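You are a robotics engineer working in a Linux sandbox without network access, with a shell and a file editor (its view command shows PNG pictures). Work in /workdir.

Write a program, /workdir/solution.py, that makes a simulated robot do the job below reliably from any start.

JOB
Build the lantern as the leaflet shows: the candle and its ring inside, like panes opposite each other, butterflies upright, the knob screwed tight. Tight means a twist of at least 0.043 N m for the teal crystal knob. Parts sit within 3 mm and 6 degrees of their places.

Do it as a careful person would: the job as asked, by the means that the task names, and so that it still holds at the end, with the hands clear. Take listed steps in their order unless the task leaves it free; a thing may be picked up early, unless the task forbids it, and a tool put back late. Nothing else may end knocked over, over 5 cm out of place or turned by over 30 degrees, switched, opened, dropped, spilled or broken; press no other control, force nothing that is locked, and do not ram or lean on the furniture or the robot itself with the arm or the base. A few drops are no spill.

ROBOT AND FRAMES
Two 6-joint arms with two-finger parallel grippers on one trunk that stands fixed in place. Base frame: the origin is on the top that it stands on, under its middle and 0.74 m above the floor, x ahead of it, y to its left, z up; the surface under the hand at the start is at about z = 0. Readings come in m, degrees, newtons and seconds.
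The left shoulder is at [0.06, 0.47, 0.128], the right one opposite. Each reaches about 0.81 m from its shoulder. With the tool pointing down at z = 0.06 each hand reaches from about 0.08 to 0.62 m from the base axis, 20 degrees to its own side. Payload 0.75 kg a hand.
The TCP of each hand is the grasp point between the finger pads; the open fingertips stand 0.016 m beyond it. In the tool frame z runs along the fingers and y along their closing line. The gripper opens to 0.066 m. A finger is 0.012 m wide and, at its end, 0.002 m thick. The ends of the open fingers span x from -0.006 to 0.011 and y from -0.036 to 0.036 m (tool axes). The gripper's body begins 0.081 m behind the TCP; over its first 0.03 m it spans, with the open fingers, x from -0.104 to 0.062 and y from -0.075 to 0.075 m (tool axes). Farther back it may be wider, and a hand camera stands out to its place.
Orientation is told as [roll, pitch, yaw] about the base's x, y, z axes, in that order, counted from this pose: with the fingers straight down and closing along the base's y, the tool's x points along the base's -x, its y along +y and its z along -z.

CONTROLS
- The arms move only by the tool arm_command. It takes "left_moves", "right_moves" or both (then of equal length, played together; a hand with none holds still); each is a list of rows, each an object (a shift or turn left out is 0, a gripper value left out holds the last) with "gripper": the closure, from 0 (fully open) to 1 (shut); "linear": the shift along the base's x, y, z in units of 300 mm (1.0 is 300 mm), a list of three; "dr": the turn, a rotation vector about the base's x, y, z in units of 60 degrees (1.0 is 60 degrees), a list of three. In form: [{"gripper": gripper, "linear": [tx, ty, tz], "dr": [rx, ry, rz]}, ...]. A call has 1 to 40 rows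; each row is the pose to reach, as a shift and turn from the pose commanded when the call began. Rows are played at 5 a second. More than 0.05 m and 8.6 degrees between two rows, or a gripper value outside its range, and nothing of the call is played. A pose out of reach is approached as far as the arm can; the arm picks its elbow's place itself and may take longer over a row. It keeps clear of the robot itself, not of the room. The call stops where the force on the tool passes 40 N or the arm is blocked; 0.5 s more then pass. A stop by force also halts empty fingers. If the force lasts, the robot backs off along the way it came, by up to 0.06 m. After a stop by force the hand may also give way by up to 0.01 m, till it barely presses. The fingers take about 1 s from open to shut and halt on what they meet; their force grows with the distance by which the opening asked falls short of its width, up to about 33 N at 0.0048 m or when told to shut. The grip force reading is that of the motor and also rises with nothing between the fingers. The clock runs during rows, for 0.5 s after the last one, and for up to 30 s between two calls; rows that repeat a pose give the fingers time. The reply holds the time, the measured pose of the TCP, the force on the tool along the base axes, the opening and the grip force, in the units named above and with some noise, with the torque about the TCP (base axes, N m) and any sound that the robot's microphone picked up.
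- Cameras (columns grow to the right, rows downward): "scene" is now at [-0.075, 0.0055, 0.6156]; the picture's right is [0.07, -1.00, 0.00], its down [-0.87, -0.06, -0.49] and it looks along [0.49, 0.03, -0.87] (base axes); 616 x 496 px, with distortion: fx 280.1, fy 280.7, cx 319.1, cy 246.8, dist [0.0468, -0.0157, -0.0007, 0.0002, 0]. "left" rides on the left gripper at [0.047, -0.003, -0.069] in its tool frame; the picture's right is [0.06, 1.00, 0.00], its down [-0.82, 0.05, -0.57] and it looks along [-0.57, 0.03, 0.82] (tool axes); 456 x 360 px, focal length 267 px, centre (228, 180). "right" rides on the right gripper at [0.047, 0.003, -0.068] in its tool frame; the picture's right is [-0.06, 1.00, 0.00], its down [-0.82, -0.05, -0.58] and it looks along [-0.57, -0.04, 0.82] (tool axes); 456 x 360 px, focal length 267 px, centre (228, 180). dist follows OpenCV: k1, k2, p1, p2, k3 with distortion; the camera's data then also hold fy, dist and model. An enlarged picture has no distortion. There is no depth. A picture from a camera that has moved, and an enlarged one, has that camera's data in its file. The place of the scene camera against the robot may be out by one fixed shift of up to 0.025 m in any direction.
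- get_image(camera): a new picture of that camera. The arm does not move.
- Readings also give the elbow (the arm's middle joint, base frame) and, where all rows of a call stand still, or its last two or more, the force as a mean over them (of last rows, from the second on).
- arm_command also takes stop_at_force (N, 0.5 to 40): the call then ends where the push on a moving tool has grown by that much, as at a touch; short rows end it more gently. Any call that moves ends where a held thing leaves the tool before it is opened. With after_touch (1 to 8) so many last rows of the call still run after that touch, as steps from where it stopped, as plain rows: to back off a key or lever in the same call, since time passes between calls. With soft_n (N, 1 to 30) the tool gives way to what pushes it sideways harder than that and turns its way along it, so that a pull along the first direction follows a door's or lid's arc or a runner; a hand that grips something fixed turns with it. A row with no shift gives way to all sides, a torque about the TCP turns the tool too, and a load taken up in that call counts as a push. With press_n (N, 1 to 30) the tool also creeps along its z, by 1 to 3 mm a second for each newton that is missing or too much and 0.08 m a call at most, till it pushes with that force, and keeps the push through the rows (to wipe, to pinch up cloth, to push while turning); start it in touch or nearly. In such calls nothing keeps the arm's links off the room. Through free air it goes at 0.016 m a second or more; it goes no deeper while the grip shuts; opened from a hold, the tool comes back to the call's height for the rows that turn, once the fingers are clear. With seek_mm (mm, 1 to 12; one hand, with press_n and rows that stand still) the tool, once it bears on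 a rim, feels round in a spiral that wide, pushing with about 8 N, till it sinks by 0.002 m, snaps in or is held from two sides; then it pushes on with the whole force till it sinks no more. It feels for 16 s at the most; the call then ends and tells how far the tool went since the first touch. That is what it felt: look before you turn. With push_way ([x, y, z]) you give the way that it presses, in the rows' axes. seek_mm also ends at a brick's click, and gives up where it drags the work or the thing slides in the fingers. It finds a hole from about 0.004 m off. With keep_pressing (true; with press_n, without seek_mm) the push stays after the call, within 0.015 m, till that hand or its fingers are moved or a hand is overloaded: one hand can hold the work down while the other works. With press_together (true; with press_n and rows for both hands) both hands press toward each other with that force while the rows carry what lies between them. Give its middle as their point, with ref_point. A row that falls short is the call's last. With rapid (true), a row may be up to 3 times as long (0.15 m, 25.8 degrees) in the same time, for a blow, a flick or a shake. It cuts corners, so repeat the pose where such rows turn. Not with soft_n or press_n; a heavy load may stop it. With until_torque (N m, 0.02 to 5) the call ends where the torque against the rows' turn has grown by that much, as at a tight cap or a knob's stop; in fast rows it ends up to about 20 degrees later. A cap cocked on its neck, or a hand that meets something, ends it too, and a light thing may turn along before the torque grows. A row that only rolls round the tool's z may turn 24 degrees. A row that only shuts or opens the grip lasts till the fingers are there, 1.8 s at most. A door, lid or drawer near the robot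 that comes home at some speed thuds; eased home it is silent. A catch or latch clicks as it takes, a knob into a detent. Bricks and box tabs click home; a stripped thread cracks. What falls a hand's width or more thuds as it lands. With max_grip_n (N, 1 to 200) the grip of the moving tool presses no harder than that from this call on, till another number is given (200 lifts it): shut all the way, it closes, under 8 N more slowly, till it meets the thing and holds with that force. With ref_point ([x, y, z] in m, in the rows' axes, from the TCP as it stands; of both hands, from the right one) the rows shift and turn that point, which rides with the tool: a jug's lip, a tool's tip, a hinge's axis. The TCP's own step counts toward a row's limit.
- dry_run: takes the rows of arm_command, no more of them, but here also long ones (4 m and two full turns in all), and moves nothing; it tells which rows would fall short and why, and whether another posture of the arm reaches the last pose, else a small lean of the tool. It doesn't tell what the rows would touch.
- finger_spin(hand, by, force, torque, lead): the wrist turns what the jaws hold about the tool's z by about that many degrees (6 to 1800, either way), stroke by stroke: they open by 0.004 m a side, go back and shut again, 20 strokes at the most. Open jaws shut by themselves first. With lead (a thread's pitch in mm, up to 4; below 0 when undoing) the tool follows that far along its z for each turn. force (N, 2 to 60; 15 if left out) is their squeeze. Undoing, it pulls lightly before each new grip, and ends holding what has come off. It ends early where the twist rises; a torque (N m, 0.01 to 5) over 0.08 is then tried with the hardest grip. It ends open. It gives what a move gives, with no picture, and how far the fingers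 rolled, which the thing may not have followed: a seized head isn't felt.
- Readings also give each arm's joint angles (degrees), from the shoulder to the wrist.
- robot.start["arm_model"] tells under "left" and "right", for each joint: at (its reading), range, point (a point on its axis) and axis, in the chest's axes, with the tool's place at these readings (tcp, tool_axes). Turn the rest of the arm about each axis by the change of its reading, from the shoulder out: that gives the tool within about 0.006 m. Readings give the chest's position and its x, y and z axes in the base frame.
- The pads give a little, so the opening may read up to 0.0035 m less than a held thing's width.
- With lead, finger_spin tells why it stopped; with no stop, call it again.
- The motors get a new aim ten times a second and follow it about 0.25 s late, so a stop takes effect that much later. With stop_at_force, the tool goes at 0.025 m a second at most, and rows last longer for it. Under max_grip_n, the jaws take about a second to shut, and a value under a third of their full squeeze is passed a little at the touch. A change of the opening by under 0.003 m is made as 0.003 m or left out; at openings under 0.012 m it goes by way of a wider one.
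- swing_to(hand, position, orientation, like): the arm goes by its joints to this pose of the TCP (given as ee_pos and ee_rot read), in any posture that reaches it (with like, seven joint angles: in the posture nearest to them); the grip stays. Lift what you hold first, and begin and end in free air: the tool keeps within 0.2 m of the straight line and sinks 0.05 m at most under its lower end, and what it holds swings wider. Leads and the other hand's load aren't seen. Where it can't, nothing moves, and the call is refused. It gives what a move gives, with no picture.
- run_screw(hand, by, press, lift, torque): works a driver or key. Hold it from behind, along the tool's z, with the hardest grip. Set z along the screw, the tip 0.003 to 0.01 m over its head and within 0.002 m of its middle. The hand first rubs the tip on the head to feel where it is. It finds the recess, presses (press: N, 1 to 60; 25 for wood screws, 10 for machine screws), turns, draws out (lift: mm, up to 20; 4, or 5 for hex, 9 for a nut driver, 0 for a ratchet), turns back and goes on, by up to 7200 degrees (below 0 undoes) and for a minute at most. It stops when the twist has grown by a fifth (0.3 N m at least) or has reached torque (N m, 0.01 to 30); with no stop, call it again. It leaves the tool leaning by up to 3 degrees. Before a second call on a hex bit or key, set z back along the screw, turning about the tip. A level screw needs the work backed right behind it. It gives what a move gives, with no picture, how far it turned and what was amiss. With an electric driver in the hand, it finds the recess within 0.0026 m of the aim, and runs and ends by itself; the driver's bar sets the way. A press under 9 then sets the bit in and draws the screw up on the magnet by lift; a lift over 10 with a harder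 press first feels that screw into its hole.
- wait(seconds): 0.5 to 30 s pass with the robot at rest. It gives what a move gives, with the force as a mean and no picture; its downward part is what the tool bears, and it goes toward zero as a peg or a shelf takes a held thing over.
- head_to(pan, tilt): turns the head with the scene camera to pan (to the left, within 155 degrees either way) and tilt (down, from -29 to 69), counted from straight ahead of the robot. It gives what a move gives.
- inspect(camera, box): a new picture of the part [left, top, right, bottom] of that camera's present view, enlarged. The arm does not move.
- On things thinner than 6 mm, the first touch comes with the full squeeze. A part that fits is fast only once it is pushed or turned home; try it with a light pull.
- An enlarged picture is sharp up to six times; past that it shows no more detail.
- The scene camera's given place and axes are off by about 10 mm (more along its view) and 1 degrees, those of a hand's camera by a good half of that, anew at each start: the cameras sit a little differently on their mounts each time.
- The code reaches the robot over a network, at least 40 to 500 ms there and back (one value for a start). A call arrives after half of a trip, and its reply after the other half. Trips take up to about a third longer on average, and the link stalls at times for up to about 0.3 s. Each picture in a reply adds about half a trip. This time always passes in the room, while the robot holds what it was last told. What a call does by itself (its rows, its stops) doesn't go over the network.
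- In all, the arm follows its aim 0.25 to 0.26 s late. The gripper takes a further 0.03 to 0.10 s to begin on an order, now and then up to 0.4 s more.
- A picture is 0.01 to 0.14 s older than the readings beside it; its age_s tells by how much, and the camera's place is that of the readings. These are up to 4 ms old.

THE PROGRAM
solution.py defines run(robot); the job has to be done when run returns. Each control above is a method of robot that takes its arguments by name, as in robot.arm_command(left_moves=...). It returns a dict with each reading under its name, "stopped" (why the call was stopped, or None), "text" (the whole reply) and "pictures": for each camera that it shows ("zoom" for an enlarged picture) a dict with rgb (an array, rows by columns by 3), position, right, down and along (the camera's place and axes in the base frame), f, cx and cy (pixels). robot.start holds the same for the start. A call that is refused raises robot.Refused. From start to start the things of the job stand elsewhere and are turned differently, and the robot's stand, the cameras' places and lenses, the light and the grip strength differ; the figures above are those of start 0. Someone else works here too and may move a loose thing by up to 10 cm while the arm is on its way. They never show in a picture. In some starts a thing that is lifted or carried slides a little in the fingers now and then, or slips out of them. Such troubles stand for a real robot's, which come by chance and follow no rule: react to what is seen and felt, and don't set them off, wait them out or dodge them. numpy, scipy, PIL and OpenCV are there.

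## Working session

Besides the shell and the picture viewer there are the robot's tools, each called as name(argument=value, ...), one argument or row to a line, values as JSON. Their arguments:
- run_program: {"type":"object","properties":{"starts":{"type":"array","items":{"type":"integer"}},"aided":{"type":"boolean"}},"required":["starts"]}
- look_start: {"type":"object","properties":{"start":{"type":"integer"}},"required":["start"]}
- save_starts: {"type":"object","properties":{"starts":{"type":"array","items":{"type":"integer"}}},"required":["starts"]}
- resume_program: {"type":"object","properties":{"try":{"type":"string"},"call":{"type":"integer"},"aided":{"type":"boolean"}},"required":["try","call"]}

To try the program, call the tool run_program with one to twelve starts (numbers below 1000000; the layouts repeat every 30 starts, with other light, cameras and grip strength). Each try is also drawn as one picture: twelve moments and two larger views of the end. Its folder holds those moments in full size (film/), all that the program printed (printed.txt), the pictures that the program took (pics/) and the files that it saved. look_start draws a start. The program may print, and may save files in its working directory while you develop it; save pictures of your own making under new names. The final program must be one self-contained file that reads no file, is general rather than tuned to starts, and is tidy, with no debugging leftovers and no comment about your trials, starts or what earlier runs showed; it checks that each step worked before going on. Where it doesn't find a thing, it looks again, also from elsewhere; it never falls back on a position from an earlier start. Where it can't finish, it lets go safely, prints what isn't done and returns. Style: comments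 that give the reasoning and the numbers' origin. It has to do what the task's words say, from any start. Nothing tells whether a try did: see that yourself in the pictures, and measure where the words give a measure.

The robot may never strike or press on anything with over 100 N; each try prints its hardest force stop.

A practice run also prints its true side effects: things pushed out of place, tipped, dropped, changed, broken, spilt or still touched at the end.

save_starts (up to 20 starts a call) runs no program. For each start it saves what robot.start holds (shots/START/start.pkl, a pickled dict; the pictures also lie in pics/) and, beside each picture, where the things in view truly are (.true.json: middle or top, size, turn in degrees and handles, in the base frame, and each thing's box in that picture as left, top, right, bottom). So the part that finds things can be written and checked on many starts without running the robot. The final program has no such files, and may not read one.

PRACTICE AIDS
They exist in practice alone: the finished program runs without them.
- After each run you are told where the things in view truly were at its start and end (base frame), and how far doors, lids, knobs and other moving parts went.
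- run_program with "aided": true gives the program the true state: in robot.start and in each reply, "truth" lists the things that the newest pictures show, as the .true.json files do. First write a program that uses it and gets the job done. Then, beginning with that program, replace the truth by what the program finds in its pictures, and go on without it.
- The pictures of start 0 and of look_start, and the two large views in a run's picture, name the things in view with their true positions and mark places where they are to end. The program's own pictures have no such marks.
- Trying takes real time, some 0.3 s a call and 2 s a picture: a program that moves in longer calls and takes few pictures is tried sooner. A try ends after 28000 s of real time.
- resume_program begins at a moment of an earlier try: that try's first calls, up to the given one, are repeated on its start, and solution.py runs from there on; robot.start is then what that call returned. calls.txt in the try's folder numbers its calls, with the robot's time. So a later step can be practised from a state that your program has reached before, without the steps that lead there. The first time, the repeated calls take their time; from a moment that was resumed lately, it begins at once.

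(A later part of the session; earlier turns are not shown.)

run_program(
  starts=[0,7,9,10,11,20],
  aided=true,
)

```text
start 0: the program ran to its end; ended at 222 s after 103 calls; force stops 0; side effects: none; picture: runs/030_start0/film.png
truly, at the start (base frame, m): lantern base middle [0.418, -0.017, 0.021], turned 2.0 degrees; cream votive candle middle [0.205, 0.137, 0.045], turned -117.0 degrees; gold candle ring middle [0.165, -0.215, 0.014], turned 45.0 degrees; lantern post middle [0.301, 0.09, 0.082], turned -90.0 degrees; butterfly pane middle [0.299, -0.19, 0.066], turned -90.0 degrees; lantern post middle [0.349, 0.09, 0.082], turned -90.0 degrees; teal pane middle [0.395, -0.19, 0.066], turned -90.0 degrees; lantern post middle [0.397, 0.09, 0.082], turned -90.0 degrees; butterfly pane middle [0.347, -0.19, 0.066], turned -90.0 degrees; lantern post middle [0.445, 0.09, 0.082], turned -90.0 degrees; teal pane middle [0.443, -0.19, 0.066], turned -90.0 degrees; lantern roof middle [0.365, 0.233, 0.033], turned -126.0 degrees; teal crystal knob middle [0.338, -0.324, 0.022], turned -18.0 degrees; post rack middle [0.373, 0.09, 0.019], turned -90.0 degrees; pane rack middle [0.373, -0.19, 0.02], turned -90.0 degrees; green project board middle [0.323, -0.035, 0.004], turned -90.0 degrees
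truly, at the end (base frame, m): lantern base middle [0.301, -0.042, 0.021], turned -62.0 degrees; cream votive candle middle [0.205, 0.137, 0.045], turned -117.0 degrees; gold candle ring middle [0.165, -0.215, 0.014], turned 45.0 degrees; lantern post middle [0.301, 0.09, 0.082], turned -90.0 degrees; butterfly pane middle [0.299, -0.19, 0.066], turned -90.0 degrees; lantern post middle [0.349, 0.09, 0.082], turned -90.0 degrees; teal pane middle [0.395, -0.19, 0.066], turned -90.0 degrees; lantern post middle [0.397, 0.09, 0.082], turned -90.0 degrees; lantern post middle [0.445, 0.09, 0.082], turned -90.0 degrees; teal pane middle [0.443, -0.19, 0.066], turned -90.0 degrees; lantern roof middle [0.365, 0.233, 0.033], turned -126.0 degrees; teal crystal knob middle [0.338, -0.324, 0.022], turned -19.0 degrees; green project board middle [0.323, -0.035, 0.004], turned -90.0 degrees; post rack middle [0.373, 0.09, 0.019], turned -90.0 degrees; pane rack middle [0.373, -0.19, 0.02], turned -90.0 degrees; leaflet middle [0.594, -0.025, 0.133], turned -90.0 degrees

start 7: the program ran to its end; ended at 252 s after 102 calls; force stops 0; side effects: none; picture: runs/030_start7/film.png
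truly, at the start (base frame, m): lantern base middle [0.352, -0.04, 0.021], turned -66.0 degrees; cream votive candle middle [0.17, 0.186, 0.045], turned -141.0 degrees; gold candle ring middle [0.135, -0.165, 0.014], turned -43.0 degrees; lantern post middle [0.251, 0.09, 0.082], turned -90.0 degrees; butterfly pane middle [0.249, -0.19, 0.066], turned -90.0 degrees; lantern post middle [0.299, 0.09, 0.082], turned -90.0 degrees; teal pane middle [0.345, -0.19, 0.066], turned -90.0 degrees; lantern post middle [0.347, 0.09, 0.082], turned -90.0 degrees; butterfly pane middle [0.297, -0.19, 0.066], turned -90.0 degrees; lantern post middle [0.395, 0.09, 0.082], turned -90.0 degrees; teal pane middle [0.393, -0.19, 0.066], turned -90.0 degrees; lantern roof middle [0.279, 0.283, 0.033], turned 13.0 degrees; teal crystal knob middle [0.138, -0.343, 0.022], turned -69.0 degrees; post rack middle [0.323, 0.09, 0.019], turned -90.0 degrees; pane rack middle [0.323, -0.19, 0.02], turned -90.0 degrees; leaflet middle [0.541, -0.026, 0.133], turned -90.0 degrees
truly, at the end (base frame, m): lantern base middle [0.346, -0.048, 0.021], turned -68.0 degrees; cream votive candle middle [0.17, 0.186, 0.045], turned -141.0 degrees; gold candle ring middle [0.135, -0.165, 0.014], turned -43.0 degrees; lantern post middle [0.251, 0.09, 0.082], turned -90.0 degrees; butterfly pane middle [0.249, -0.19, 0.066], turned -90.0 degrees; lantern post middle [0.299, 0.09, 0.082], turned -90.0 degrees; teal pane middle [0.345, -0.19, 0.066], turned -90.0 degrees; lantern post middle [0.347, 0.09, 0.082], turned -90.0 degrees; lantern post middle [0.395, 0.09, 0.082], turned -90.0 degrees; teal pane middle [0.393, -0.19, 0.066], turned -90.0 degrees; lantern roof middle [0.279, 0.283, 0.033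], turned 13.0 degrees; teal crystal knob middle [0.138, -0.343, 0.022], turned -69.0 degrees; green project board middle [0.273, -0.035, 0.004], turned -90.0 degrees; post rack middle [0.323, 0.09, 0.019], turned -90.0 degrees; pane rack middle [0.323, -0.19, 0.02], turned -90.0 degrees; leaflet middle [0.541, -0.026, 0.133], turned -90.0 degrees

start 9: the program ran to its end; ended at 256 s after 115 calls; force stops 0; side effects: none; picture: runs/030_start9/film.png
truly, at the start (base frame, m): lantern base middle [0.286, -0.029, 0.021], turned 22.0 degrees; cream votive candle middle [0.119, 0.192, 0.045], turned 54.0 degrees; gold candle ring middle [0.124, -0.189, 0.014], turned -80.0 degrees; lantern post middle [0.201, 0.09, 0.082], turned -90.0 degrees; butterfly pane middle [0.199, -0.19, 0.066], turned -90.0 degrees; lantern post middle [0.249, 0.09, 0.082], turned -90.0 degrees; teal pane middle [0.295, -0.19, 0.066], turned -90.0 degrees; lantern post middle [0.297, 0.09, 0.082], turned -90.0 degrees; butterfly pane middle [0.247, -0.19, 0.066], turned -90.0 degrees; lantern post middle [0.345, 0.09, 0.082], turned -90.0 degrees; teal pane middle [0.343, -0.19, 0.066], turned -90.0 degrees; lantern roof middle [0.273, 0.207, 0.033], turned -90.0 degrees; teal crystal knob middle [0.256, -0.327, 0.022], turned -49.0 degrees; post rack middle [0.273, 0.09, 0.019], turned -90.0 degrees; leaflet middle [0.49, -0.035, 0.133], turned -90.0 degrees; pane rack middle [0.273, -0.19, 0.02], turned -90.0 degrees
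truly, at the end (base frame, m): lantern base middle [0.278, -0.035, 0.021], turned 105.0 degrees; cream votive candle middle [0.119, 0.192, 0.045], turned 54.0 degrees; gold candle ring middle [0.124, -0.189, 0.014], turned -80.0 degrees; lantern post middle [0.201, 0.09, 0.082], turned -90.0 degrees; butterfly pane middle [0.2, -0.19, 0.066], turned -90.0 degrees; lantern post middle [0.249, 0.09, 0.082], turned -90.0 degrees; teal pane middle [0.296, -0.19, 0.066], turned -90.0 degrees; lantern post middle [0.297, 0.09, 0.082], turned -90.0 degrees; butterfly pane middle [0.248, -0.19, 0.066], turned -90.0 degrees; lantern post middle [0.345, 0.09, 0.082], turned -90.0 degrees; teal pane middle [0.344, -0.19, 0.066], turned -90.0 degrees; lantern roof middle [0.273, 0.207, 0.033], turned -90.0 degrees; teal crystal knob middle [0.257, -0.327, 0.022], turned -49.0 degrees; pane rack middle [0.273, -0.19, 0.02], turned -90.0 degrees; post rack middle [0.273, 0.09, 0.019], turned -90.0 degrees; green project board middle [0.223, -0.035, 0.004], turned -90.0 degrees

start 10: the program ran to its end; ended at 324 s after 144 calls; force stops 0; side effects: none; picture: runs/030_start10/film.png
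truly, at the start (base frame, m): lantern base middle [0.311, -0.04, 0.021], turned 178.0 degrees; cream votive candle middle [0.11, 0.149, 0.019], turned 92.0 degrees; gold candle ring middle [0.223, -0.216, 0.014], turned 165.0 degrees; lantern post middle [0.301, 0.09, 0.082], turned -90.0 degrees; butterfly pane middle [0.299, -0.19, 0.066], turned -90.0 degrees; lantern post middle [0.349, 0.09, 0.082], turned -90.0 degrees; teal pane middle [0.395, -0.19, 0.066], turned -90.0 degrees; lantern post middle [0.397, 0.09, 0.082], turned -90.0 degrees; butterfly pane middle [0.347, -0.19, 0.066], turned -90.0 degrees; lantern post middle [0.445, 0.09, 0.082], turned -90.0 degrees; teal pane middle [0.443, -0.19, 0.066], turned -90.0 degrees; lantern roof middle [0.375, 0.277, 0.033], turned 73.0 degrees; teal crystal knob middle [0.337, -0.317, 0.022], turned 130.0 degrees; pane rack middle [0.373, -0.19, 0.02], turned -90.0 degrees; post rack middle [0.373, 0.09, 0.019], turned -90.0 degrees; green project board middle [0.323, -0.035, 0.004], turned -90.0 degrees
truly, at the end (base frame, m): lantern base middle [0.311, -0.04, 0.021], turned 178.0 degrees; cream votive candle middle [0.11, 0.149, 0.019], turned 92.0 degrees; gold candle ring middle [0.223, -0.216, 0.014], turned 165.0 degrees; lantern post middle [0.301, 0.09, 0.082], turned -90.0 degrees; butterfly pane middle [0.299, -0.19, 0.066], turned -90.0 degrees; lantern post middle [0.349, 0.09, 0.082], turned -90.0 degrees; teal pane middle [0.395, -0.19, 0.066], turned -90.0 degrees; lantern post middle [0.397, 0.09, 0.082], turned -90.0 degrees; butterfly pane middle [0.347, -0.19, 0.066], turned -90.0 degrees; lantern post middle [0.445, 0.09, 0.082], turned -90.0 degrees; teal pane middle [0.443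, -0.19, 0.066], turned -90.0 degrees; lantern roof middle [0.375, 0.277, 0.033], turned 73.0 degrees; teal crystal knob middle [0.337, -0.317, 0.022], turned 130.0 degrees; pane rack middle [0.373, -0.19, 0.02], turned -90.0 degrees; green project board middle [0.323, -0.035, 0.004], turned -90.0 degrees; leaflet middle [0.59, -0.035, 0.133], turned -90.0 degrees

start 11: the program ran to its end; ended at 314 s after 151 calls; force stops 0; side effects: none; picture: runs/030_start11/film.png
truly, at the start (base frame, m): lantern base middle [0.223, -0.035, 0.021], turned -90.0 degrees; cream votive candle middle [0.095, 0.172, 0.045], turned -179.0 degrees; gold candle ring middle [0.072, -0.255, 0.014], turned -54.0 degrees; lantern post middle [0.201, 0.09, 0.082], turned -90.0 degrees; butterfly pane middle [0.199, -0.19, 0.066], turned -90.0 degrees; lantern post middle [0.249, 0.09, 0.082], turned -90.0 degrees; teal pane middle [0.295, -0.19, 0.066], turned -90.0 degrees; lantern post middle [0.297, 0.09, 0.082], turned -90.0 degrees; butterfly pane middle [0.247, -0.19, 0.066], turned -90.0 degrees; lantern post middle [0.345, 0.09, 0.082], turned -90.0 degrees; teal pane middle [0.343, -0.19, 0.066], turned -90.0 degrees; lantern roof middle [0.258, 0.269, 0.033], turned -94.0 degrees; teal crystal knob middle [0.308, -0.3, 0.022], turned 106.0 degrees; post rack middle [0.273, 0.09, 0.019], turned -90.0 degrees; leaflet middle [0.49, -0.035, 0.133], turned -90.0 degrees; pane rack middle [0.273, -0.19, 0.02], turned -90.0 degrees
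truly, at the end (base frame, m): lantern base middle [0.28, -0.04, 0.021], turned -75.0 degrees; cream votive candle middle [0.28, -0.04, 0.064], turned -104.0 degrees; gold candle ring middle [0.072, -0.255, 0.014], turned -54.0 degrees; lantern post middle [0.201, 0.09, 0.082], turned -90.0 degrees; butterfly pane middle [0.2, -0.19, 0.066], turned -90.0 degrees; lantern post middle [0.249, 0.09, 0.082], turned -90.0 degrees; teal pane middle [0.295, -0.19, 0.066], turned -90.0 degrees; lantern post middle [0.297, 0.09, 0.082], turned -90.0 degrees; butterfly pane middle [0.248, -0.19, 0.066], turned -90.0 degrees; lantern post middle [0.345, 0.09, 0.082], turned -90.0 degrees; teal pane middle [0.343, -0.19, 0.066], turned -90.0 degrees; lantern roof middle [0.258, 0.269, 0.033], turned -94.0 degrees; teal crystal knob middle [0.308, -0.3, 0.022], turned 106.0 degrees; leaflet middle [0.49, -0.035, 0.133], turned -90.0 degrees; pane rack middle [0.273, -0.19, 0.02], turned -90.0 degrees; green project board middle [0.223, -0.035, 0.004], turned -90.0 degrees

start 20: the program ran to its end; ended at 996 s after 559 calls; force stops 0; side effects: ln pane2 is still touched; picture: runs/030_start20/film.png
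truly, at the start (base frame, m): lantern base middle [0.315, -0.01, 0.021], turned 176.0 degrees; cream votive candle middle [0.1, 0.171, 0.045], turned 41.0 degrees; gold candle ring middle [0.108, -0.12, 0.014], turned -25.0 degrees; lantern post middle [0.201, 0.09, 0.082], turned -90.0 degrees; butterfly pane middle [0.199, -0.19, 0.066], turned -90.0 degrees; lantern post middle [0.249, 0.09, 0.082], turned -90.0 degrees; teal pane middle [0.295, -0.19, 0.066], turned -90.0 degrees; lantern post middle [0.297, 0.09, 0.082], turned -90.0 degrees; butterfly pane middle [0.247, -0.19, 0.066], turned -90.0 degrees; lantern post middle [0.345, 0.09, 0.082], turned -90.0 degrees; teal pane middle [0.343, -0.19, 0.066], turned -90.0 degrees; lantern roof middle [0.295, 0.232, 0.033], turned -169.0 degrees; teal crystal knob middle [0.218, -0.336, 0.022], turned 147.0 degrees; post rack middle [0.273, 0.09, 0.019], turned -90.0 degrees; leaflet middle [0.496, -0.025, 0.133], turned -89.0 degrees; pane rack middle [0.273, -0.19, 0.02], turned -90.0 degrees
truly, at the end (base frame, m): lantern base middle [0.283, -0.044, 0.021], turned 104.0 degrees; cream votive candle middle [0.283, -0.044, 0.064], turned 125.0 degrees; gold candle ring middle [0.284, -0.043, 0.04], turned -18.0 degrees; lantern post middle [0.251, -0.097, 0.079], turned -77.0 degrees; butterfly pane middle [0.198, -0.19, 0.066], turned -90.0 degrees; lantern post middle [0.337, -0.076, 0.079], turned -166.0 degrees; teal pane middle [0.294, -0.19, 0.066], turned -90.0 degrees; lantern post middle [0.229, -0.012, 0.079], turned -161.0 degrees; butterfly pane middle [0.273, 0.001, 0.217], turned -165.0 degrees; lantern post middle [0.314, 0.01, 0.079], turned -169.0 degrees; teal pane middle [0.342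, -0.191, 0.066], turned -90.0 degrees; lantern roof middle [0.295, 0.232, 0.033], turned -169.0 degrees; teal crystal knob middle [0.218, -0.336, 0.022], turned 147.0 degrees; post rack middle [0.271, 0.09, 0.019], turned -90.0 degrees; green project board middle [0.223, -0.035, 0.004], turned -90.0 degrees; leaflet middle [0.496, -0.025, 0.133], turned -89.0 degrees
```

```bash
cd /workdir; for r in 0 7 9 10 11; do echo == $r; grep -v '^ *[~^]\|^  File\|^    [a-z]' runs/030_start$r/log.txt | sed 's/  */ /g' | cut -c1-150 | tail -$([ $r = 11 ] && echo 34 || echo 12); done
```

```text
== 0
 73 155 104 sort_panes ('(318.9 -34.8 0.0)', ['b', 'b', 't', 't']) 5.5s
 77 165 115 confirm roof (361.0 233.4 33.5) t0.1 TRUE(4.0 -0.4 -0.5) t0 v30 11.3s
 81 174 122 confirm candle (201.0 137.4 44.6) t0.0 TRUE(4.0 -0.4 0.4) t0 v32 7.4s
 85 184 130 confirm ring (160.7 -214.8 13.7) t0.0 TRUE(4.3 -0.2 0.3) t0 v34 7.9s
 90 195 139 confirm knob (332.9 -324.0 21.4) t90.0 TRUE(5.1 0.0 0.6) t90 v36 9.0s
 90 195 139 plan == base right cost 0.47 tilt 24 from (413.7 -16.8 8.0) to (280.0 -40.0 8.0) q [ 71 22 98 -25 46 70] 0.1s
 95 205 145 eye_up v37 0.81 -0.8 0.4 0.2 | 0.0 -0.1 -0.0 TRUE(5.1 -0.6 -0.2) t0 0.5s
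 101 215 161 close_on -0.4 0.5 2.3 | -0.0 -0.1 -0.1 open 47.2 17.9s
 103 222 171 TEXT ['stopped in row 16 (right hand): the held thing left the tool; the commanded pose is now the measured one']
 103 222 171 FAILED n(plan.arm, plan.target)
<run_path>.Trouble: the right arm stopped in row 16 (right hand): the held thing left the tool; the commanded pose is now the measured one

== 7
 71 173 110 sort_panes ('(273.7 -32.5 0.0)', ['b', 'b', 't', 't']) 6.0s
 75 185 123 confirm roof (277.8 285.3 33.3) t0.0 TRUE(1.2 -2.3 -0.3) t0 v30 12.9s
 79 194 130 confirm candle (169.2 187.8 44.6) t0.0 TRUE(0.8 -1.8 0.4) t0 v32 7.0s
 84 208 140 confirm ring (136.0 -162.7 13.8) t0.0 TRUE(-1.0 -2.3 0.2) t0 v34 9.8s
 90 226 151 confirm knob (139.7 -341.6 21.5) t90.0 TRUE(-1.7 -1.4 0.5) t90 v36 11.5s
 90 226 152 plan == base right cost 0.22 tilt 24 from (352.4 -37.3 8.0) to (280.0 -40.0 8.0) q [ 72 23 97 -30 49 68] 0.1s
 94 236 157 eye_up v37 0.84 0.3 0.3 -0.1 | -0.0 0.1 -0.1 TRUE(-0.7 -3.1 0.1) t0 0.6s
 100 248 175 close_on 0.7 -0.3 2.5 | -0.1 -0.2 0.3 open 47.1 20.0s
 102 252 183 TEXT ['stopped in row 4 (right hand): the held thing left the tool; the commanded pose is now the measured one']
 102 252 183 FAILED wn(plan.arm, plan.target)
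<run_path>.Trouble: the right arm stopped in row 4 (right hand): the held thing left the tool; the commanded pose is now the measured one

== 9
 84 194 136 confirm ring (125.7 -191.8 13.8) t0.0 TRUE(-1.7 2.8 0.2) t0 v34 7.6s
 88 204 144 confirm knob (258.0 -331.2 21.4) t90.0 TRUE(-2.0 4.2 0.6) t90 v36 8.0s
 88 204 144 plan == base right cost 0.12 tilt 12 from (288.8 -32.3 8.0) to (280.0 -40.0 8.0) q [ 58 25 90 13 56 -51] 0.1s
 92 213 149 eye_up v37 0.89 -0.3 0.2 -1.0 | -0.0 0.0 -0.1 TRUE(-2.4 3.1 1.0) t0 0.5s
 98 224 167 close_on 3.0 0.3 2.9 | 0.6 -0.3 -0.2 open 47.2 19.1s
 108 244 193 line_up 0 -0.0 0.1 1.1 | -0.2 0.1 -0.2 18.7s
 111 248 203 lower True -8 -0.2 0.7 -1.0 | 0.1 0.0 -0.1 10.1s
 114 252 208 eye_up v38 0.77 0.2 1.2 -0.7 | 0.0 0.0 -0.1 TRUE(-2.2 3.8 0.7) t0 0.5s
 114 252 209 plan == candle left cost 0.20 tilt 24 from (122.4 189.2 8.1) to (280.2 -38.8 27.3) q [-67 27 84 4 45 -13] 0.3s
 115 256 211 FAILED =20 * MM))
<run_path>.NoWay: there is no free way for the left arm

== 10
 136 302 211 confirm candle False v61 20.5s
 140 312 218 confirm ring (218.5 -217.0 13.8) t0.0 TRUE(4.5 1.0 0.2) t0 v63 6.9s
 144 323 226 confirm knob (332.3 -318.2 21.5) t90.0 TRUE(4.7 1.2 0.5) t90 v65 7.8s
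 144 323 226 plan None 0.1s
 144 323 226 plan None 0.0s
 144 323 226 plan None 0.1s
 144 323 226 plan None 0.1s
 144 323 226 plan None 0.0s
 144 323 226 plan None 0.2s
 144 323 226 FAILED Traceback (most recent call last):
<run_path>.Trouble: no arm can bring the candle to its place

== 11
 42 98 64 adjust n14 med 0.13 max [0.18 0.19 0.23] 0.6s
 68 148 97 adjust n26 med 0.20 max [0.37 0.38 0.46] 2.1s
 72 159 104 sort_panes ('(222.5 -35.0 0.0)', ['b', 'b', 't', 't']) 6.9s
 76 170 115 confirm roof (257.5 269.1 33.2) t0.1 TRUE(0.5 -0.1 -0.2) t0 v30 10.2s
 80 181 123 confirm candle (94.1 172.3 44.6) t0.0 TRUE(0.9 -0.3 0.4) t0 v32 8.9s
 85 194 132 confirm ring (71.5 -254.5 13.7) t0.0 TRUE(0.5 -0.5 0.3) t0 v34 8.7s
 89 203 139 confirm knob (307.6 -300.5 21.4) t90.0 TRUE(0.4 0.5 0.6) t90 v36 7.1s
 89 203 139 plan == base right cost 0.06 tilt 12 from (222.4 -34.9 8.0) to (280.0 -40.0 8.0) q [ 59 25 90 9 55 -53] 0.1s
 92 209 143 eye_up v37 0.80 -0.3 -0.1 -0.6 | 0.2 0.1 0.1 TRUE(0.9 -0.0 0.6) t0 0.5s
 98 219 160 close_on -0.4 0.8 2.0 | 0.2 -0.2 -0.0 open 47.3 18.5s
 112 242 184 line_up 0 -0.5 0.2 5.4 | -0.0 -0.1 0.2 18.9s
 116 248 196 lower True -8 -0.5 0.6 -0.9 | 0.4 0.1 -0.2 12.3s
 119 251 201 eye_up v38 0.82 -0.6 0.1 -0.9 | 0.1 0.0 -0.3 TRUE(0.6 -0.1 0.9) t0 0.4s
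 119 251 202 plan == candle left cost 0.22 tilt 24 from (94.1 172.3 8.1) to (279.4 -39.9 27.1) q [-68 28 83 6 43 -9] 0.3s
 122 255 204 eye_up v39 0.74 -0.4 -0.4 0.3 | -0.1 0.1 0.3 TRUE(1.2 0.0 0.1) t0 0.4s
 125 261 207 close_on -0.3 -1.3 -0.3 | -0.1 0.2 0.2 open 36.4 4.5s
 131 279 224 register v40 0.82 -0.1 0.8 0.8 | 0.2 0.1 0.0 az -99 el 1 d 293 0.0s
 133 284 228 register v41 0.89 -0.4 0.6 0.1 | 0.1 -0.1 0.0 az -38 el 16 d 301 0.0s
 133 284 228 gauge 0.72 1.0 -0.3 -0.1 | 0.2 0.3 -0.1 TRUE(-0.0 0.1 0.0) t0 0.1s
 135 287 231 line_up 26 -0.1 -0.1 29.1 | -0.1 0.0 0.3 2.3s
 141 297 238 line_up 6 0.5 0.1 10.2 | 0.1 -0.1 0.3 7.2s
 145 302 243 lower True 0 0.2 -0.3 1.4 | 0.1 -0.1 -0.0 5.4s
 147 306 250 lower True -6 0.4 -1.0 0.4 | -0.3 -0.1 -0.1 6.4s
 148 306 250 register v42 0.90 -0.5 0.6 -0.0 | 0.0 -0.1 0.0 az -38 el 16 d 301 0.0s
 148 306 251 gauge 0.70 -0.1 0.2 -0.5 | 0.6 0.3 -0.0 TRUE(0.2 0.9 0.5) t0 0.1s
 148 306 251 sunk True 0.9s
 148 306 251 insert 40.2s
 150 309 254 plan == ring right cost 0.19 tilt 12 from (71.5 -254.5 7.7) to (279.4 -39.9 33.1) q [63 23 93 -2 51 1] 0.4s
 151 314 256 FAILED z=26 * MM))
<run_path>.NoWay: there is no free way for the right arm
```

```bash
cd /workdir && sed 's/  */ /g' runs/030_start20/log.txt | cut -c1-130 | sed -n '28,200p' | head -120
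```

```text
 134 284 233 plan == ring right cost 0.13 tilt 12 from (104.9 -118.3 7.7) to (279.7 -40.1 33.3) q [63 23 93 -2 51 3] 0.4s
 139 297 240 eye_up v43 0.79 1.0 -0.0 -0.1 | 0.0 0.0 8.2 TRUE(2.1 -1.7 0.3) t0 0.5s
 142 302 247 close_on 2.3 -0.5 0.9 | 0.1 0.0 0.4 open 48.0 7.9s
 146 312 256 register v44 0.78 -0.9 -1.1 0.8 | 0.0 0.2 0.1 az 74 el 1 d 322 0.0s
 149 319 262 register v45 0.81 0.4 -1.3 -0.1 | 0.1 -0.2 0.0 az 134 el 1 d 274 0.0s
 149 319 262 gauge 0.76 2.0 1.5 -0.1 | 2.1 -0.3 -0.3 TRUE(2.7 -5.7 -0.1) t0 0.1s
 151 322 264 line_up 66 -0.3 -0.0 69.1 | -0.0 -0.1 0.2 2.4s
 153 325 267 line_up 46 0.4 0.1 49.9 | -0.2 -0.3 -0.3 2.3s
 159 334 282 lower True 34 0.3 -0.8 34.2 | -0.1 0.0 0.3 15.1s
 160 334 283 register v46 0.78 0.5 -1.4 -0.2 | 0.1 -0.0 -0.1 az 134 el 0 d 274 0.0s
 160 334 283 gauge 0.74 -0.5 -1.0 0.5 | -0.5 0.0 0.0 TRUE(3.5 -5.2 0.1) t2 0.1s
 160 334 283 sunk True 0.8s
 163 340 293 lower True 6 -0.2 1.0 6.1 | 0.1 0.2 0.1 10.1s
 167 346 302 lower True -6 0.3 2.3 -0.1 | 0.7 -0.2 0.2 9.3s
 168 346 303 register v47 0.79 -0.1 -0.8 0.5 | -0.0 0.1 0.0 az 134 el 0 d 273 0.0s
 168 346 303 gauge 0.67 -0.5 -1.4 0.6 | -0.0 0.3 0.0 TRUE(3.5 -4.8 0.3) t0 0.1s
 168 346 303 sunk True 1.0s
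 168 346 303 insert 53.6s
 170 351 310 plan == post left cost 0.37 tilt 35 from (243.9 93.1 17.0) to (333.5 -71.3 14.1) q [-60 29 75 -14 38 16] 0.2s
 174 359 314 eye_up v48 0.82 0.6 -0.4 -0.1 | -0.0 -0.0 0.2 TRUE(4.5 -2.6 0.3) t0 0.5s
 177 364 318 close_on -0.1 0.3 -1.7 | -0.0 -0.0 0.0 open 15.0 4.5s
 182 377 330 register v49 0.76 0.4 0.3 0.4 | 0.1 0.1 0.1 az -153 el 1 d 258 0.0s
 185 384 337 register v50 0.79 -1.4 0.1 1.0 | -0.1 0.2 0.1 az -60 el 15 d 394 0.0s
 185 384 337 gauge 0.78 1.2 0.3 -0.3 | 0.2 -0.5 0.5 TRUE(3.0 -4.6 0.7) t1 0.1s
 191 393 344 line_up 33 0.3 -0.6 37.7 | 0.1 0.0 -0.0 7.4s
 203 411 359 line_up 13 0.5 0.2 15.4 | 0.2 -0.0 -0.1 14.8s
 208 418 371 lower True 1 0.2 0.1 2.4 | -0.0 -0.0 -0.1 11.8s
 211 423 380 lower True -6 0.5 -1.4 -0.6 | -0.4 -0.1 0.3 9.3s
 212 423 381 register v51 0.75 -1.8 0.8 0.2 | 0.0 0.3 0.1 az -60 el 16 d 395 0.0s
 212 423 381 gauge 0.84 0.1 0.9 0.9 | 0.9 0.4 -0.4 TRUE(2.5 -3.4 -0.2) t1 0.1s
 212 423 381 sunk True 0.9s
 212 423 381 insert 60.4s
 214 427 385 plan == post right cost 0.24 tilt 24 from (195.9 92.6 17.0) to (248.4 -93.8 14.2) q [ 54 5 108 21 53 -62] 0.1s
 218 436 390 eye_up v52 0.86 -0.5 1.2 -0.1 | 0.1 0.1 -0.3 TRUE(4.6 -2.8 0.3) t0 0.4s
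 221 441 394 close_on 0.1 0.4 -0.6 | -0.1 -0.4 0.2 open 15.2 4.5s
 225 450 404 register v53 0.72 -0.1 0.7 0.9 | 0.0 0.1 -0.0 az 123 el 0 d 263 0.0s
 227 454 409 register v54 0.76 -1.0 -0.3 1.4 | -0.2 0.3 0.2 az 46 el 16 d 317 0.0s
 227 454 409 gauge 0.71 0.5 0.8 -1.3 | 0.2 -0.2 0.9 TRUE(2.2 -4.1 1.8) t0 0.1s
 231 461 415 line_up 33 0.3 -0.2 37.4 | -0.1 -0.2 0.3 5.4s
 233 464 417 line_up 13 -0.4 0.2 16.7 | -0.1 0.1 0.1 2.7s
 239 473 432 lower True 1 0.5 0.3 2.2 | 0.1 -0.2 0.1 14.6s
 242 477 442 lower True -6 0.7 1.7 -1.2 | 0.4 -0.2 -0.3 10.0s
 243 477 443 register v55 0.79 -1.0 -0.4 1.1 | -0.1 0.2 0.2 az 46 el 16 d 317 0.0s
 243 477 443 gauge 0.66 -0.3 -1.3 0.9 | -0.7 -0.0 -0.5 TRUE(2.4 -3.8 0.3) t0 0.1s
 243 477 443 sunk True 0.9s
 243 477 443 insert 45.6s
 245 482 450 plan == post left cost 0.06 tilt 12 from (339.9 94.1 17.0) to (311.0 13.7 14.3) q [-59 25 75 -5 64 10] 0.1s
 249 489 454 eye_up v56 0.81 -0.7 0.0 -0.0 | 0.1 0.0 0.2 TRUE(4.7 -4.2 0.3) t0 0.4s
 252 494 458 close_on 0.3 -0.2 -0.5 | -0.1 0.1 -0.0 open 15.2 5.3s
 256 503 472 register v57 0.71 -0.3 0.2 0.6 | 0.3 0.1 -0.1 az -93 el 1 d 303 0.0s
 258 507 476 register v58 0.75 -1.5 0.1 0.4 | 0.2 0.3 0.0 az -45 el 16 d 342 0.0s
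 258 507 476 gauge 0.50 0.7 -0.5 -2.1 | 0.1 -0.5 -0.4 TRUE(3.5 -4.7 -22.8) t1 0.1s
 262 513 481 line_up 33 0.1 -0.4 37.0 | -0.0 -0.1 0.0 5.5s
 274 531 524 line_up 13 0.1 -0.4 21.8 | -0.4 -0.2 0.1 42.7s
 276 534 531 lower False 1 0.4 -1.4 21.7 | -0.5 -0.1 0.0 7.1s
 279 540 539 register v59 0.73 -0.6 0.1 0.4 | 0.3 0.1 -0.0 az -93 el 1 d 304 0.0s
 281 544 543 register v60 0.76 -1.5 0.2 0.3 | 0.2 0.4 0.0 az -45 el 16 d 341 0.0s
 281 544 543 gauge 0.49 0.6 -1.0 0.2 | -0.5 -0.2 -0.2 TRUE(3.4 -4.6 -22.2) t0 0.1s
 293 562 561 line_up 33 0.3 -0.4 35.4 | -0.1 0.0 -0.1 18.3s
 301 575 591 line_up 13 0.5 0.6 23.5 | -0.4 -0.3 -0.1 29.4s
 303 578 599 lower False 1 1.2 -1.8 21.8 | -0.5 -0.2 -0.0 8.6s
 306 584 606 register v61 0.72 -0.5 -0.1 0.5 | 0.3 0.1 -0.1 az -93 el 1 d 303 0.0s
 308 588 611 register v62 0.80 -1.6 0.4 0.3 | 0.2 0.4 0.0 az -45 el 16 d 341 0.0s
 308 588 611 gauge 0.75 0.6 -1.8 -9.6 | -1.4 -0.5 -0.1 TRUE(3.4 -4.5 0.4) t1 0.1s
 316 601 623 line_up 33 0.1 -0.3 37.5 | -0.0 0.0 0.1 12.4s
 318 604 626 line_up 13 -0.2 0.2 16.6 | 0.0 -0.0 -0.1 2.6s
 324 613 643 lower True 1 -0.3 -0.5 1.8 | -0.0 0.0 0.1 17.3s
 327 618 653 lower True -6 0.3 -1.6 -0.5 | -0.4 -0.2 0.1 10.0s
 328 618 654 register v63 0.77 -1.6 0.6 0.1 | 0.2 0.3 0.0 az -45 el 16 d 341 0.0s
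 328 618 654 gauge 0.77 -2.3 1.9 -0.6 | 0.4 0.7 3.5 TRUE(4.6 -5.3 1.1) t1 0.1s
 328 618 654 sunk True 0.8s
 328 618 654 insert 190.7s
 330 621 658 plan == post left cost 0.03 tilt 12 from (291.9 93.6 17.0) to (225.9 -8.8 14.4) q [-70 22 80 -3 62 0] 0.1s
 333 627 661 eye_up v64 0.78 -0.8 -0.7 -0.1 | 0.1 0.0 -0.0 TRUE(4.9 -2.9 0.3) t0 0.4s
 339 636 665 close_on -0.4 -0.2 0.1 | -0.1 -0.0 0.3 open 15.2 5.6s
 343 645 675 register v65 0.76 -0.7 0.3 0.7 | 0.3 0.2 0.0 az -57 el 1 d 303 0.0s
 345 649 679 register v66 0.77 -0.7 -0.1 0.2 | 0.1 0.0 -0.0 az -106 el 16 d 339 0.0s
 345 649 679 gauge 0.72 0.2 0.1 -0.3 | 0.3 -0.1 0.1 TRUE(3.1 -2.9 -0.0) t0 0.1s
 353 661 688 line_up 33 -0.1 -0.5 36.9 | -0.0 0.0 0.1 8.9s
 357 667 692 line_up 13 -0.4 0.1 17.3 | 0.1 0.2 0.1 4.4s
 363 676 705 lower True 1 0.1 -0.3 0.0 | -0.0 -0.0 0.2 13.2s
 365 679 712 lower True -6 0.6 -2.7 -0.5 | -0.7 -0.2 0.1 7.2s
 366 679 713 register v67 0.77 -0.6 0.7 -0.5 | 0.2 0.1 -0.0 az -106 el 16 d 340 0.0s
 366 679 713 gauge 0.73 -0.4 2.8 0.5 | 1.7 0.3 -0.7 TRUE(3.7 -3.2 -0.2) t1 0.1s
 366 679 713 sunk True 0.8s
 366 679 713 insert 44.2s
 368 683 718 plan == butterfly pane right cost 1.53 tilt 24 from (247.0 -186.9 14.0) to (268.5 2.5 27.3) q [ 74 24 79 -24 65 67] 0
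 372 690 722 eye_up v68 0.72 1.5 2.3 -0.0 | -0.0 -0.0 -2.4 TRUE(-1.6 -5.4 0.0) t3 0.4s
 375 695 725 close_on -1.2 0.9 -1.8 | -0.1 0.0 0.6 open 2.0 4.6s
 379 706 739 register v69 0.69 0.2 -0.5 0.0 | -0.1 0.0 0.2 az 96 el 1 d 392 0.0s
 381 710 743 register v70 0.71 -0.5 -0.5 1.3 | -0.1 0.1 0.2 az 63 el -14 d 311 0.0s
 381 710 743 gauge 0.61 -2.1 -0.8 -0.6 | -0.7 0.7 -1.5 TRUE(2.9 -2.1 -0.1) t1 0.1s
 395 731 763 line_up 127 0.1 0.2 131.8 | 0.1 0.0 -0.1 19.5s
 403 743 773 line_up 107 -0.4 0.4 110.9 | 0.2 -0.1 -0.1 10.2s
 407 750 781 lower False 95 0.8 1.6 105.0 | 0.9 -0.4 0.0 8.0s
 410 754 787 register v71 0.72 -0.6 -0.7 1.8 | -0.3 0.2 0.1 az 63 el 1 d 382 0.0s
 413 760 793 register v72 0.71 0.7 -0.5 -0.3 | 0.0 -0.2 0.1 az 131 el 16 d 458 0.0s
 413 760 793 gauge 0.69 -0.1 1.6 1.2 | 0.7 -0.6 2.2 TRUE(2.8 -3.6 -0.8) t2 0.1s
 417 766 798 line_up 127 0.1 0.4 130.7 | 0.1 0.1 -0.2 5.6s
 419 769 801 line_up 107 0.4 0.2 108.8 | -0.2 -0.0 0.1 2.8s
 424 777 809 lower True 95 -0.8 -0.1 94.1 | -0.1 0.2 0.2 7.5s
 425 777 809 register v73 0.74 0.5 -0.4 0.0 | 0.0 -0.3 0.4 az 131 el 16 d 457 0.0s
 425 777 809 gauge 0.61 1.2 -0.5 -0.7 | 0.0 -0.5 -0.0 TRUE(2.4 -2.9 0.3) t0 0.1s
 425 777 809 sunk True 0.8s
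 433 792 841 lower True 6 -0.2 0.5 7.7 | -0.0 0.1 0.1 31.7s
 437 798 851 lower True -6 0.8 2.2 1.1 | 0.4 -0.5 0.5 10.3s
 438 798 852 register v74 0.82 -0.2 0.3 1.0 | -0.1 0.1 0.0 az 132 el 16 d 456 0.0s
 438 798 852 gauge 0.54 -15.6 -4.5 5.2 | -0.2 0.6 -0.4 TRUE(18.1 -0.0 -5.6) t1 0.0s
 438 798 852 sunk False 0.9s
 441 808 868 register v75 0.63 0.5 0.5 0.6 | -0.2 -0.1 0.1 az 96 el 1 d 390 0.0s
 443 811 872 register v76 0.65 -0.3 0.1 1.4 | -0.2 0.1 0.1 az 63 el -14 d 313 0.0s
 443 811 872 gauge 0.69 -0.8 -0.5 -0.2 | -0.1 0.7 0.1 TRUE(2.9 -2.6 -0.2) t0 0.1s
 447 818 877 line_up 127 -0.0 0.2 131.2 | 0.1 0.1 -0.1 5.4s
 451 824 882 line_up 107 -0.1 -0.2 110.9 | 0.1 0.3 0.1 5.2s
 457 832 900 lower True 95 -0.4 0.7 93.6 | -0.0 0.1 0.4 17.5s
 458 832 901 register v77 0.63 -0.0 0.9 1.5 | -0.4 0.1 0.0 az 63 el -14 d 313 0.0s
 458 832 901 gauge 0.72 -0.7 -1.4 0.4 | -0.3 0.1 0.1 TRUE(3.8 -1.7 -0.4) t0 0.0s
 458 832 901 sunk True 0.7s
 466 847 937 lower True 6 0.1 0.4 7.1 | 0.3 -0.0 0.1 36.4s
 468 851 944 lower False -6 -0.2 1.9 5.2 | 0.5 -0.2 0.2 7.1s
```

```bash
cd /workdir && ls -la src dev && wc -l src/*.py dev/*.py && cat mk.sh
```

```text
dev:
total 100
drwxr-xr-x  2 agent agent  4096 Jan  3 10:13 .
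drwxr-xr-x 10 agent agent  4096 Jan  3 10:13 ..
-rw-r--r--  1 agent agent  1876 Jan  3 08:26 basefit0.py
-rw-r--r--  1 agent agent  3490 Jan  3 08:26 cal0.py
-rw-r--r--  1 agent agent  3607 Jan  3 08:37 ctl0.py
-rw-r--r--  1 agent agent  1959 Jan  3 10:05 dbg.py
-rw-r--r--  1 agent agent  2646 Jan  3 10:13 hooks.py
-rw-r--r--  1 agent agent  5633 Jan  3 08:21 lib0.py
-rw-r--r--  1 agent agent 10980 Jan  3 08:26 lib1.py
-rw-r--r--  1 agent agent 14587 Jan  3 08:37 lib2.py
-rw-r--r--  1 agent agent  1228 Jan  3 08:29 meas.py
-rw-r--r--  1 agent agent   774 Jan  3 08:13 mont.py
-rw-r--r--  1 agent agent  1243 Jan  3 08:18 plot.py
-rw-r--r--  1 agent agent   410 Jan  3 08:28 sv.py
-rw-r--r--  1 agent agent  1584 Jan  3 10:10 t_cache.py
-rw-r--r--  1 agent agent  2476 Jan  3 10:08 t_model.py
-rw-r--r--  1 agent agent  1920 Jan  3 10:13 t_plan.py
-rw-r--r--  1 agent agent  1836 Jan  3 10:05 t_survey.py
-rw-r--r--  1 agent agent  3194 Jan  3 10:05 vt.py

src:
total 96
drwxr-xr-x  2 agent agent  4096 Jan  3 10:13 .
drwxr-xr-x 10 agent agent  4096 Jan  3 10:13 ..
-rw-r--r--  1 agent agent  6374 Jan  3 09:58 a_geom.py
-rw-r--r--  1 agent agent  5100 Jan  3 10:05 b_shapes.py
-rw-r--r--  1 agent agent  9321 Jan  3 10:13 c_vision.py
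-rw-r--r--  1 agent agent 12048 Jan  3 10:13 d_arm.py
-rw-r--r--  1 agent agent 10415 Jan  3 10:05 e_bench.py
-rw-r--r--  1 agent agent 14963 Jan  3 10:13 f_find.py
-rw-r--r--  1 agent agent  4795 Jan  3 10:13 g_plan.py
-rw-r--r--  1 agent agent 11717 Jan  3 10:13 h_job.py
   181 src/a_geom.py
    89 src/b_shapes.py
   169 src/c_vision.py
   225 src/d_arm.py
   201 src/e_bench.py
   274 src/f_find.py
    82 src/g_plan.py
   230 src/h_job.py
    34 dev/basefit0.py
    62 dev/cal0.py
    60 dev/ctl0.py
    31 dev/dbg.py
    40 dev/hooks.py
    96 dev/lib0.py
   191 dev/lib1.py
   251 dev/lib2.py
    18 dev/meas.py
    13 dev/mont.py
    17 dev/plot.py
     7 dev/sv.py
    22 dev/t_cache.py
    35 dev/t_model.py
    30 dev/t_plan.py
    29 dev/t_survey.py
    54 dev/vt.py
  2441 total
#!/bin/bash
cd /workdir; cat "$@" > solution.py
```

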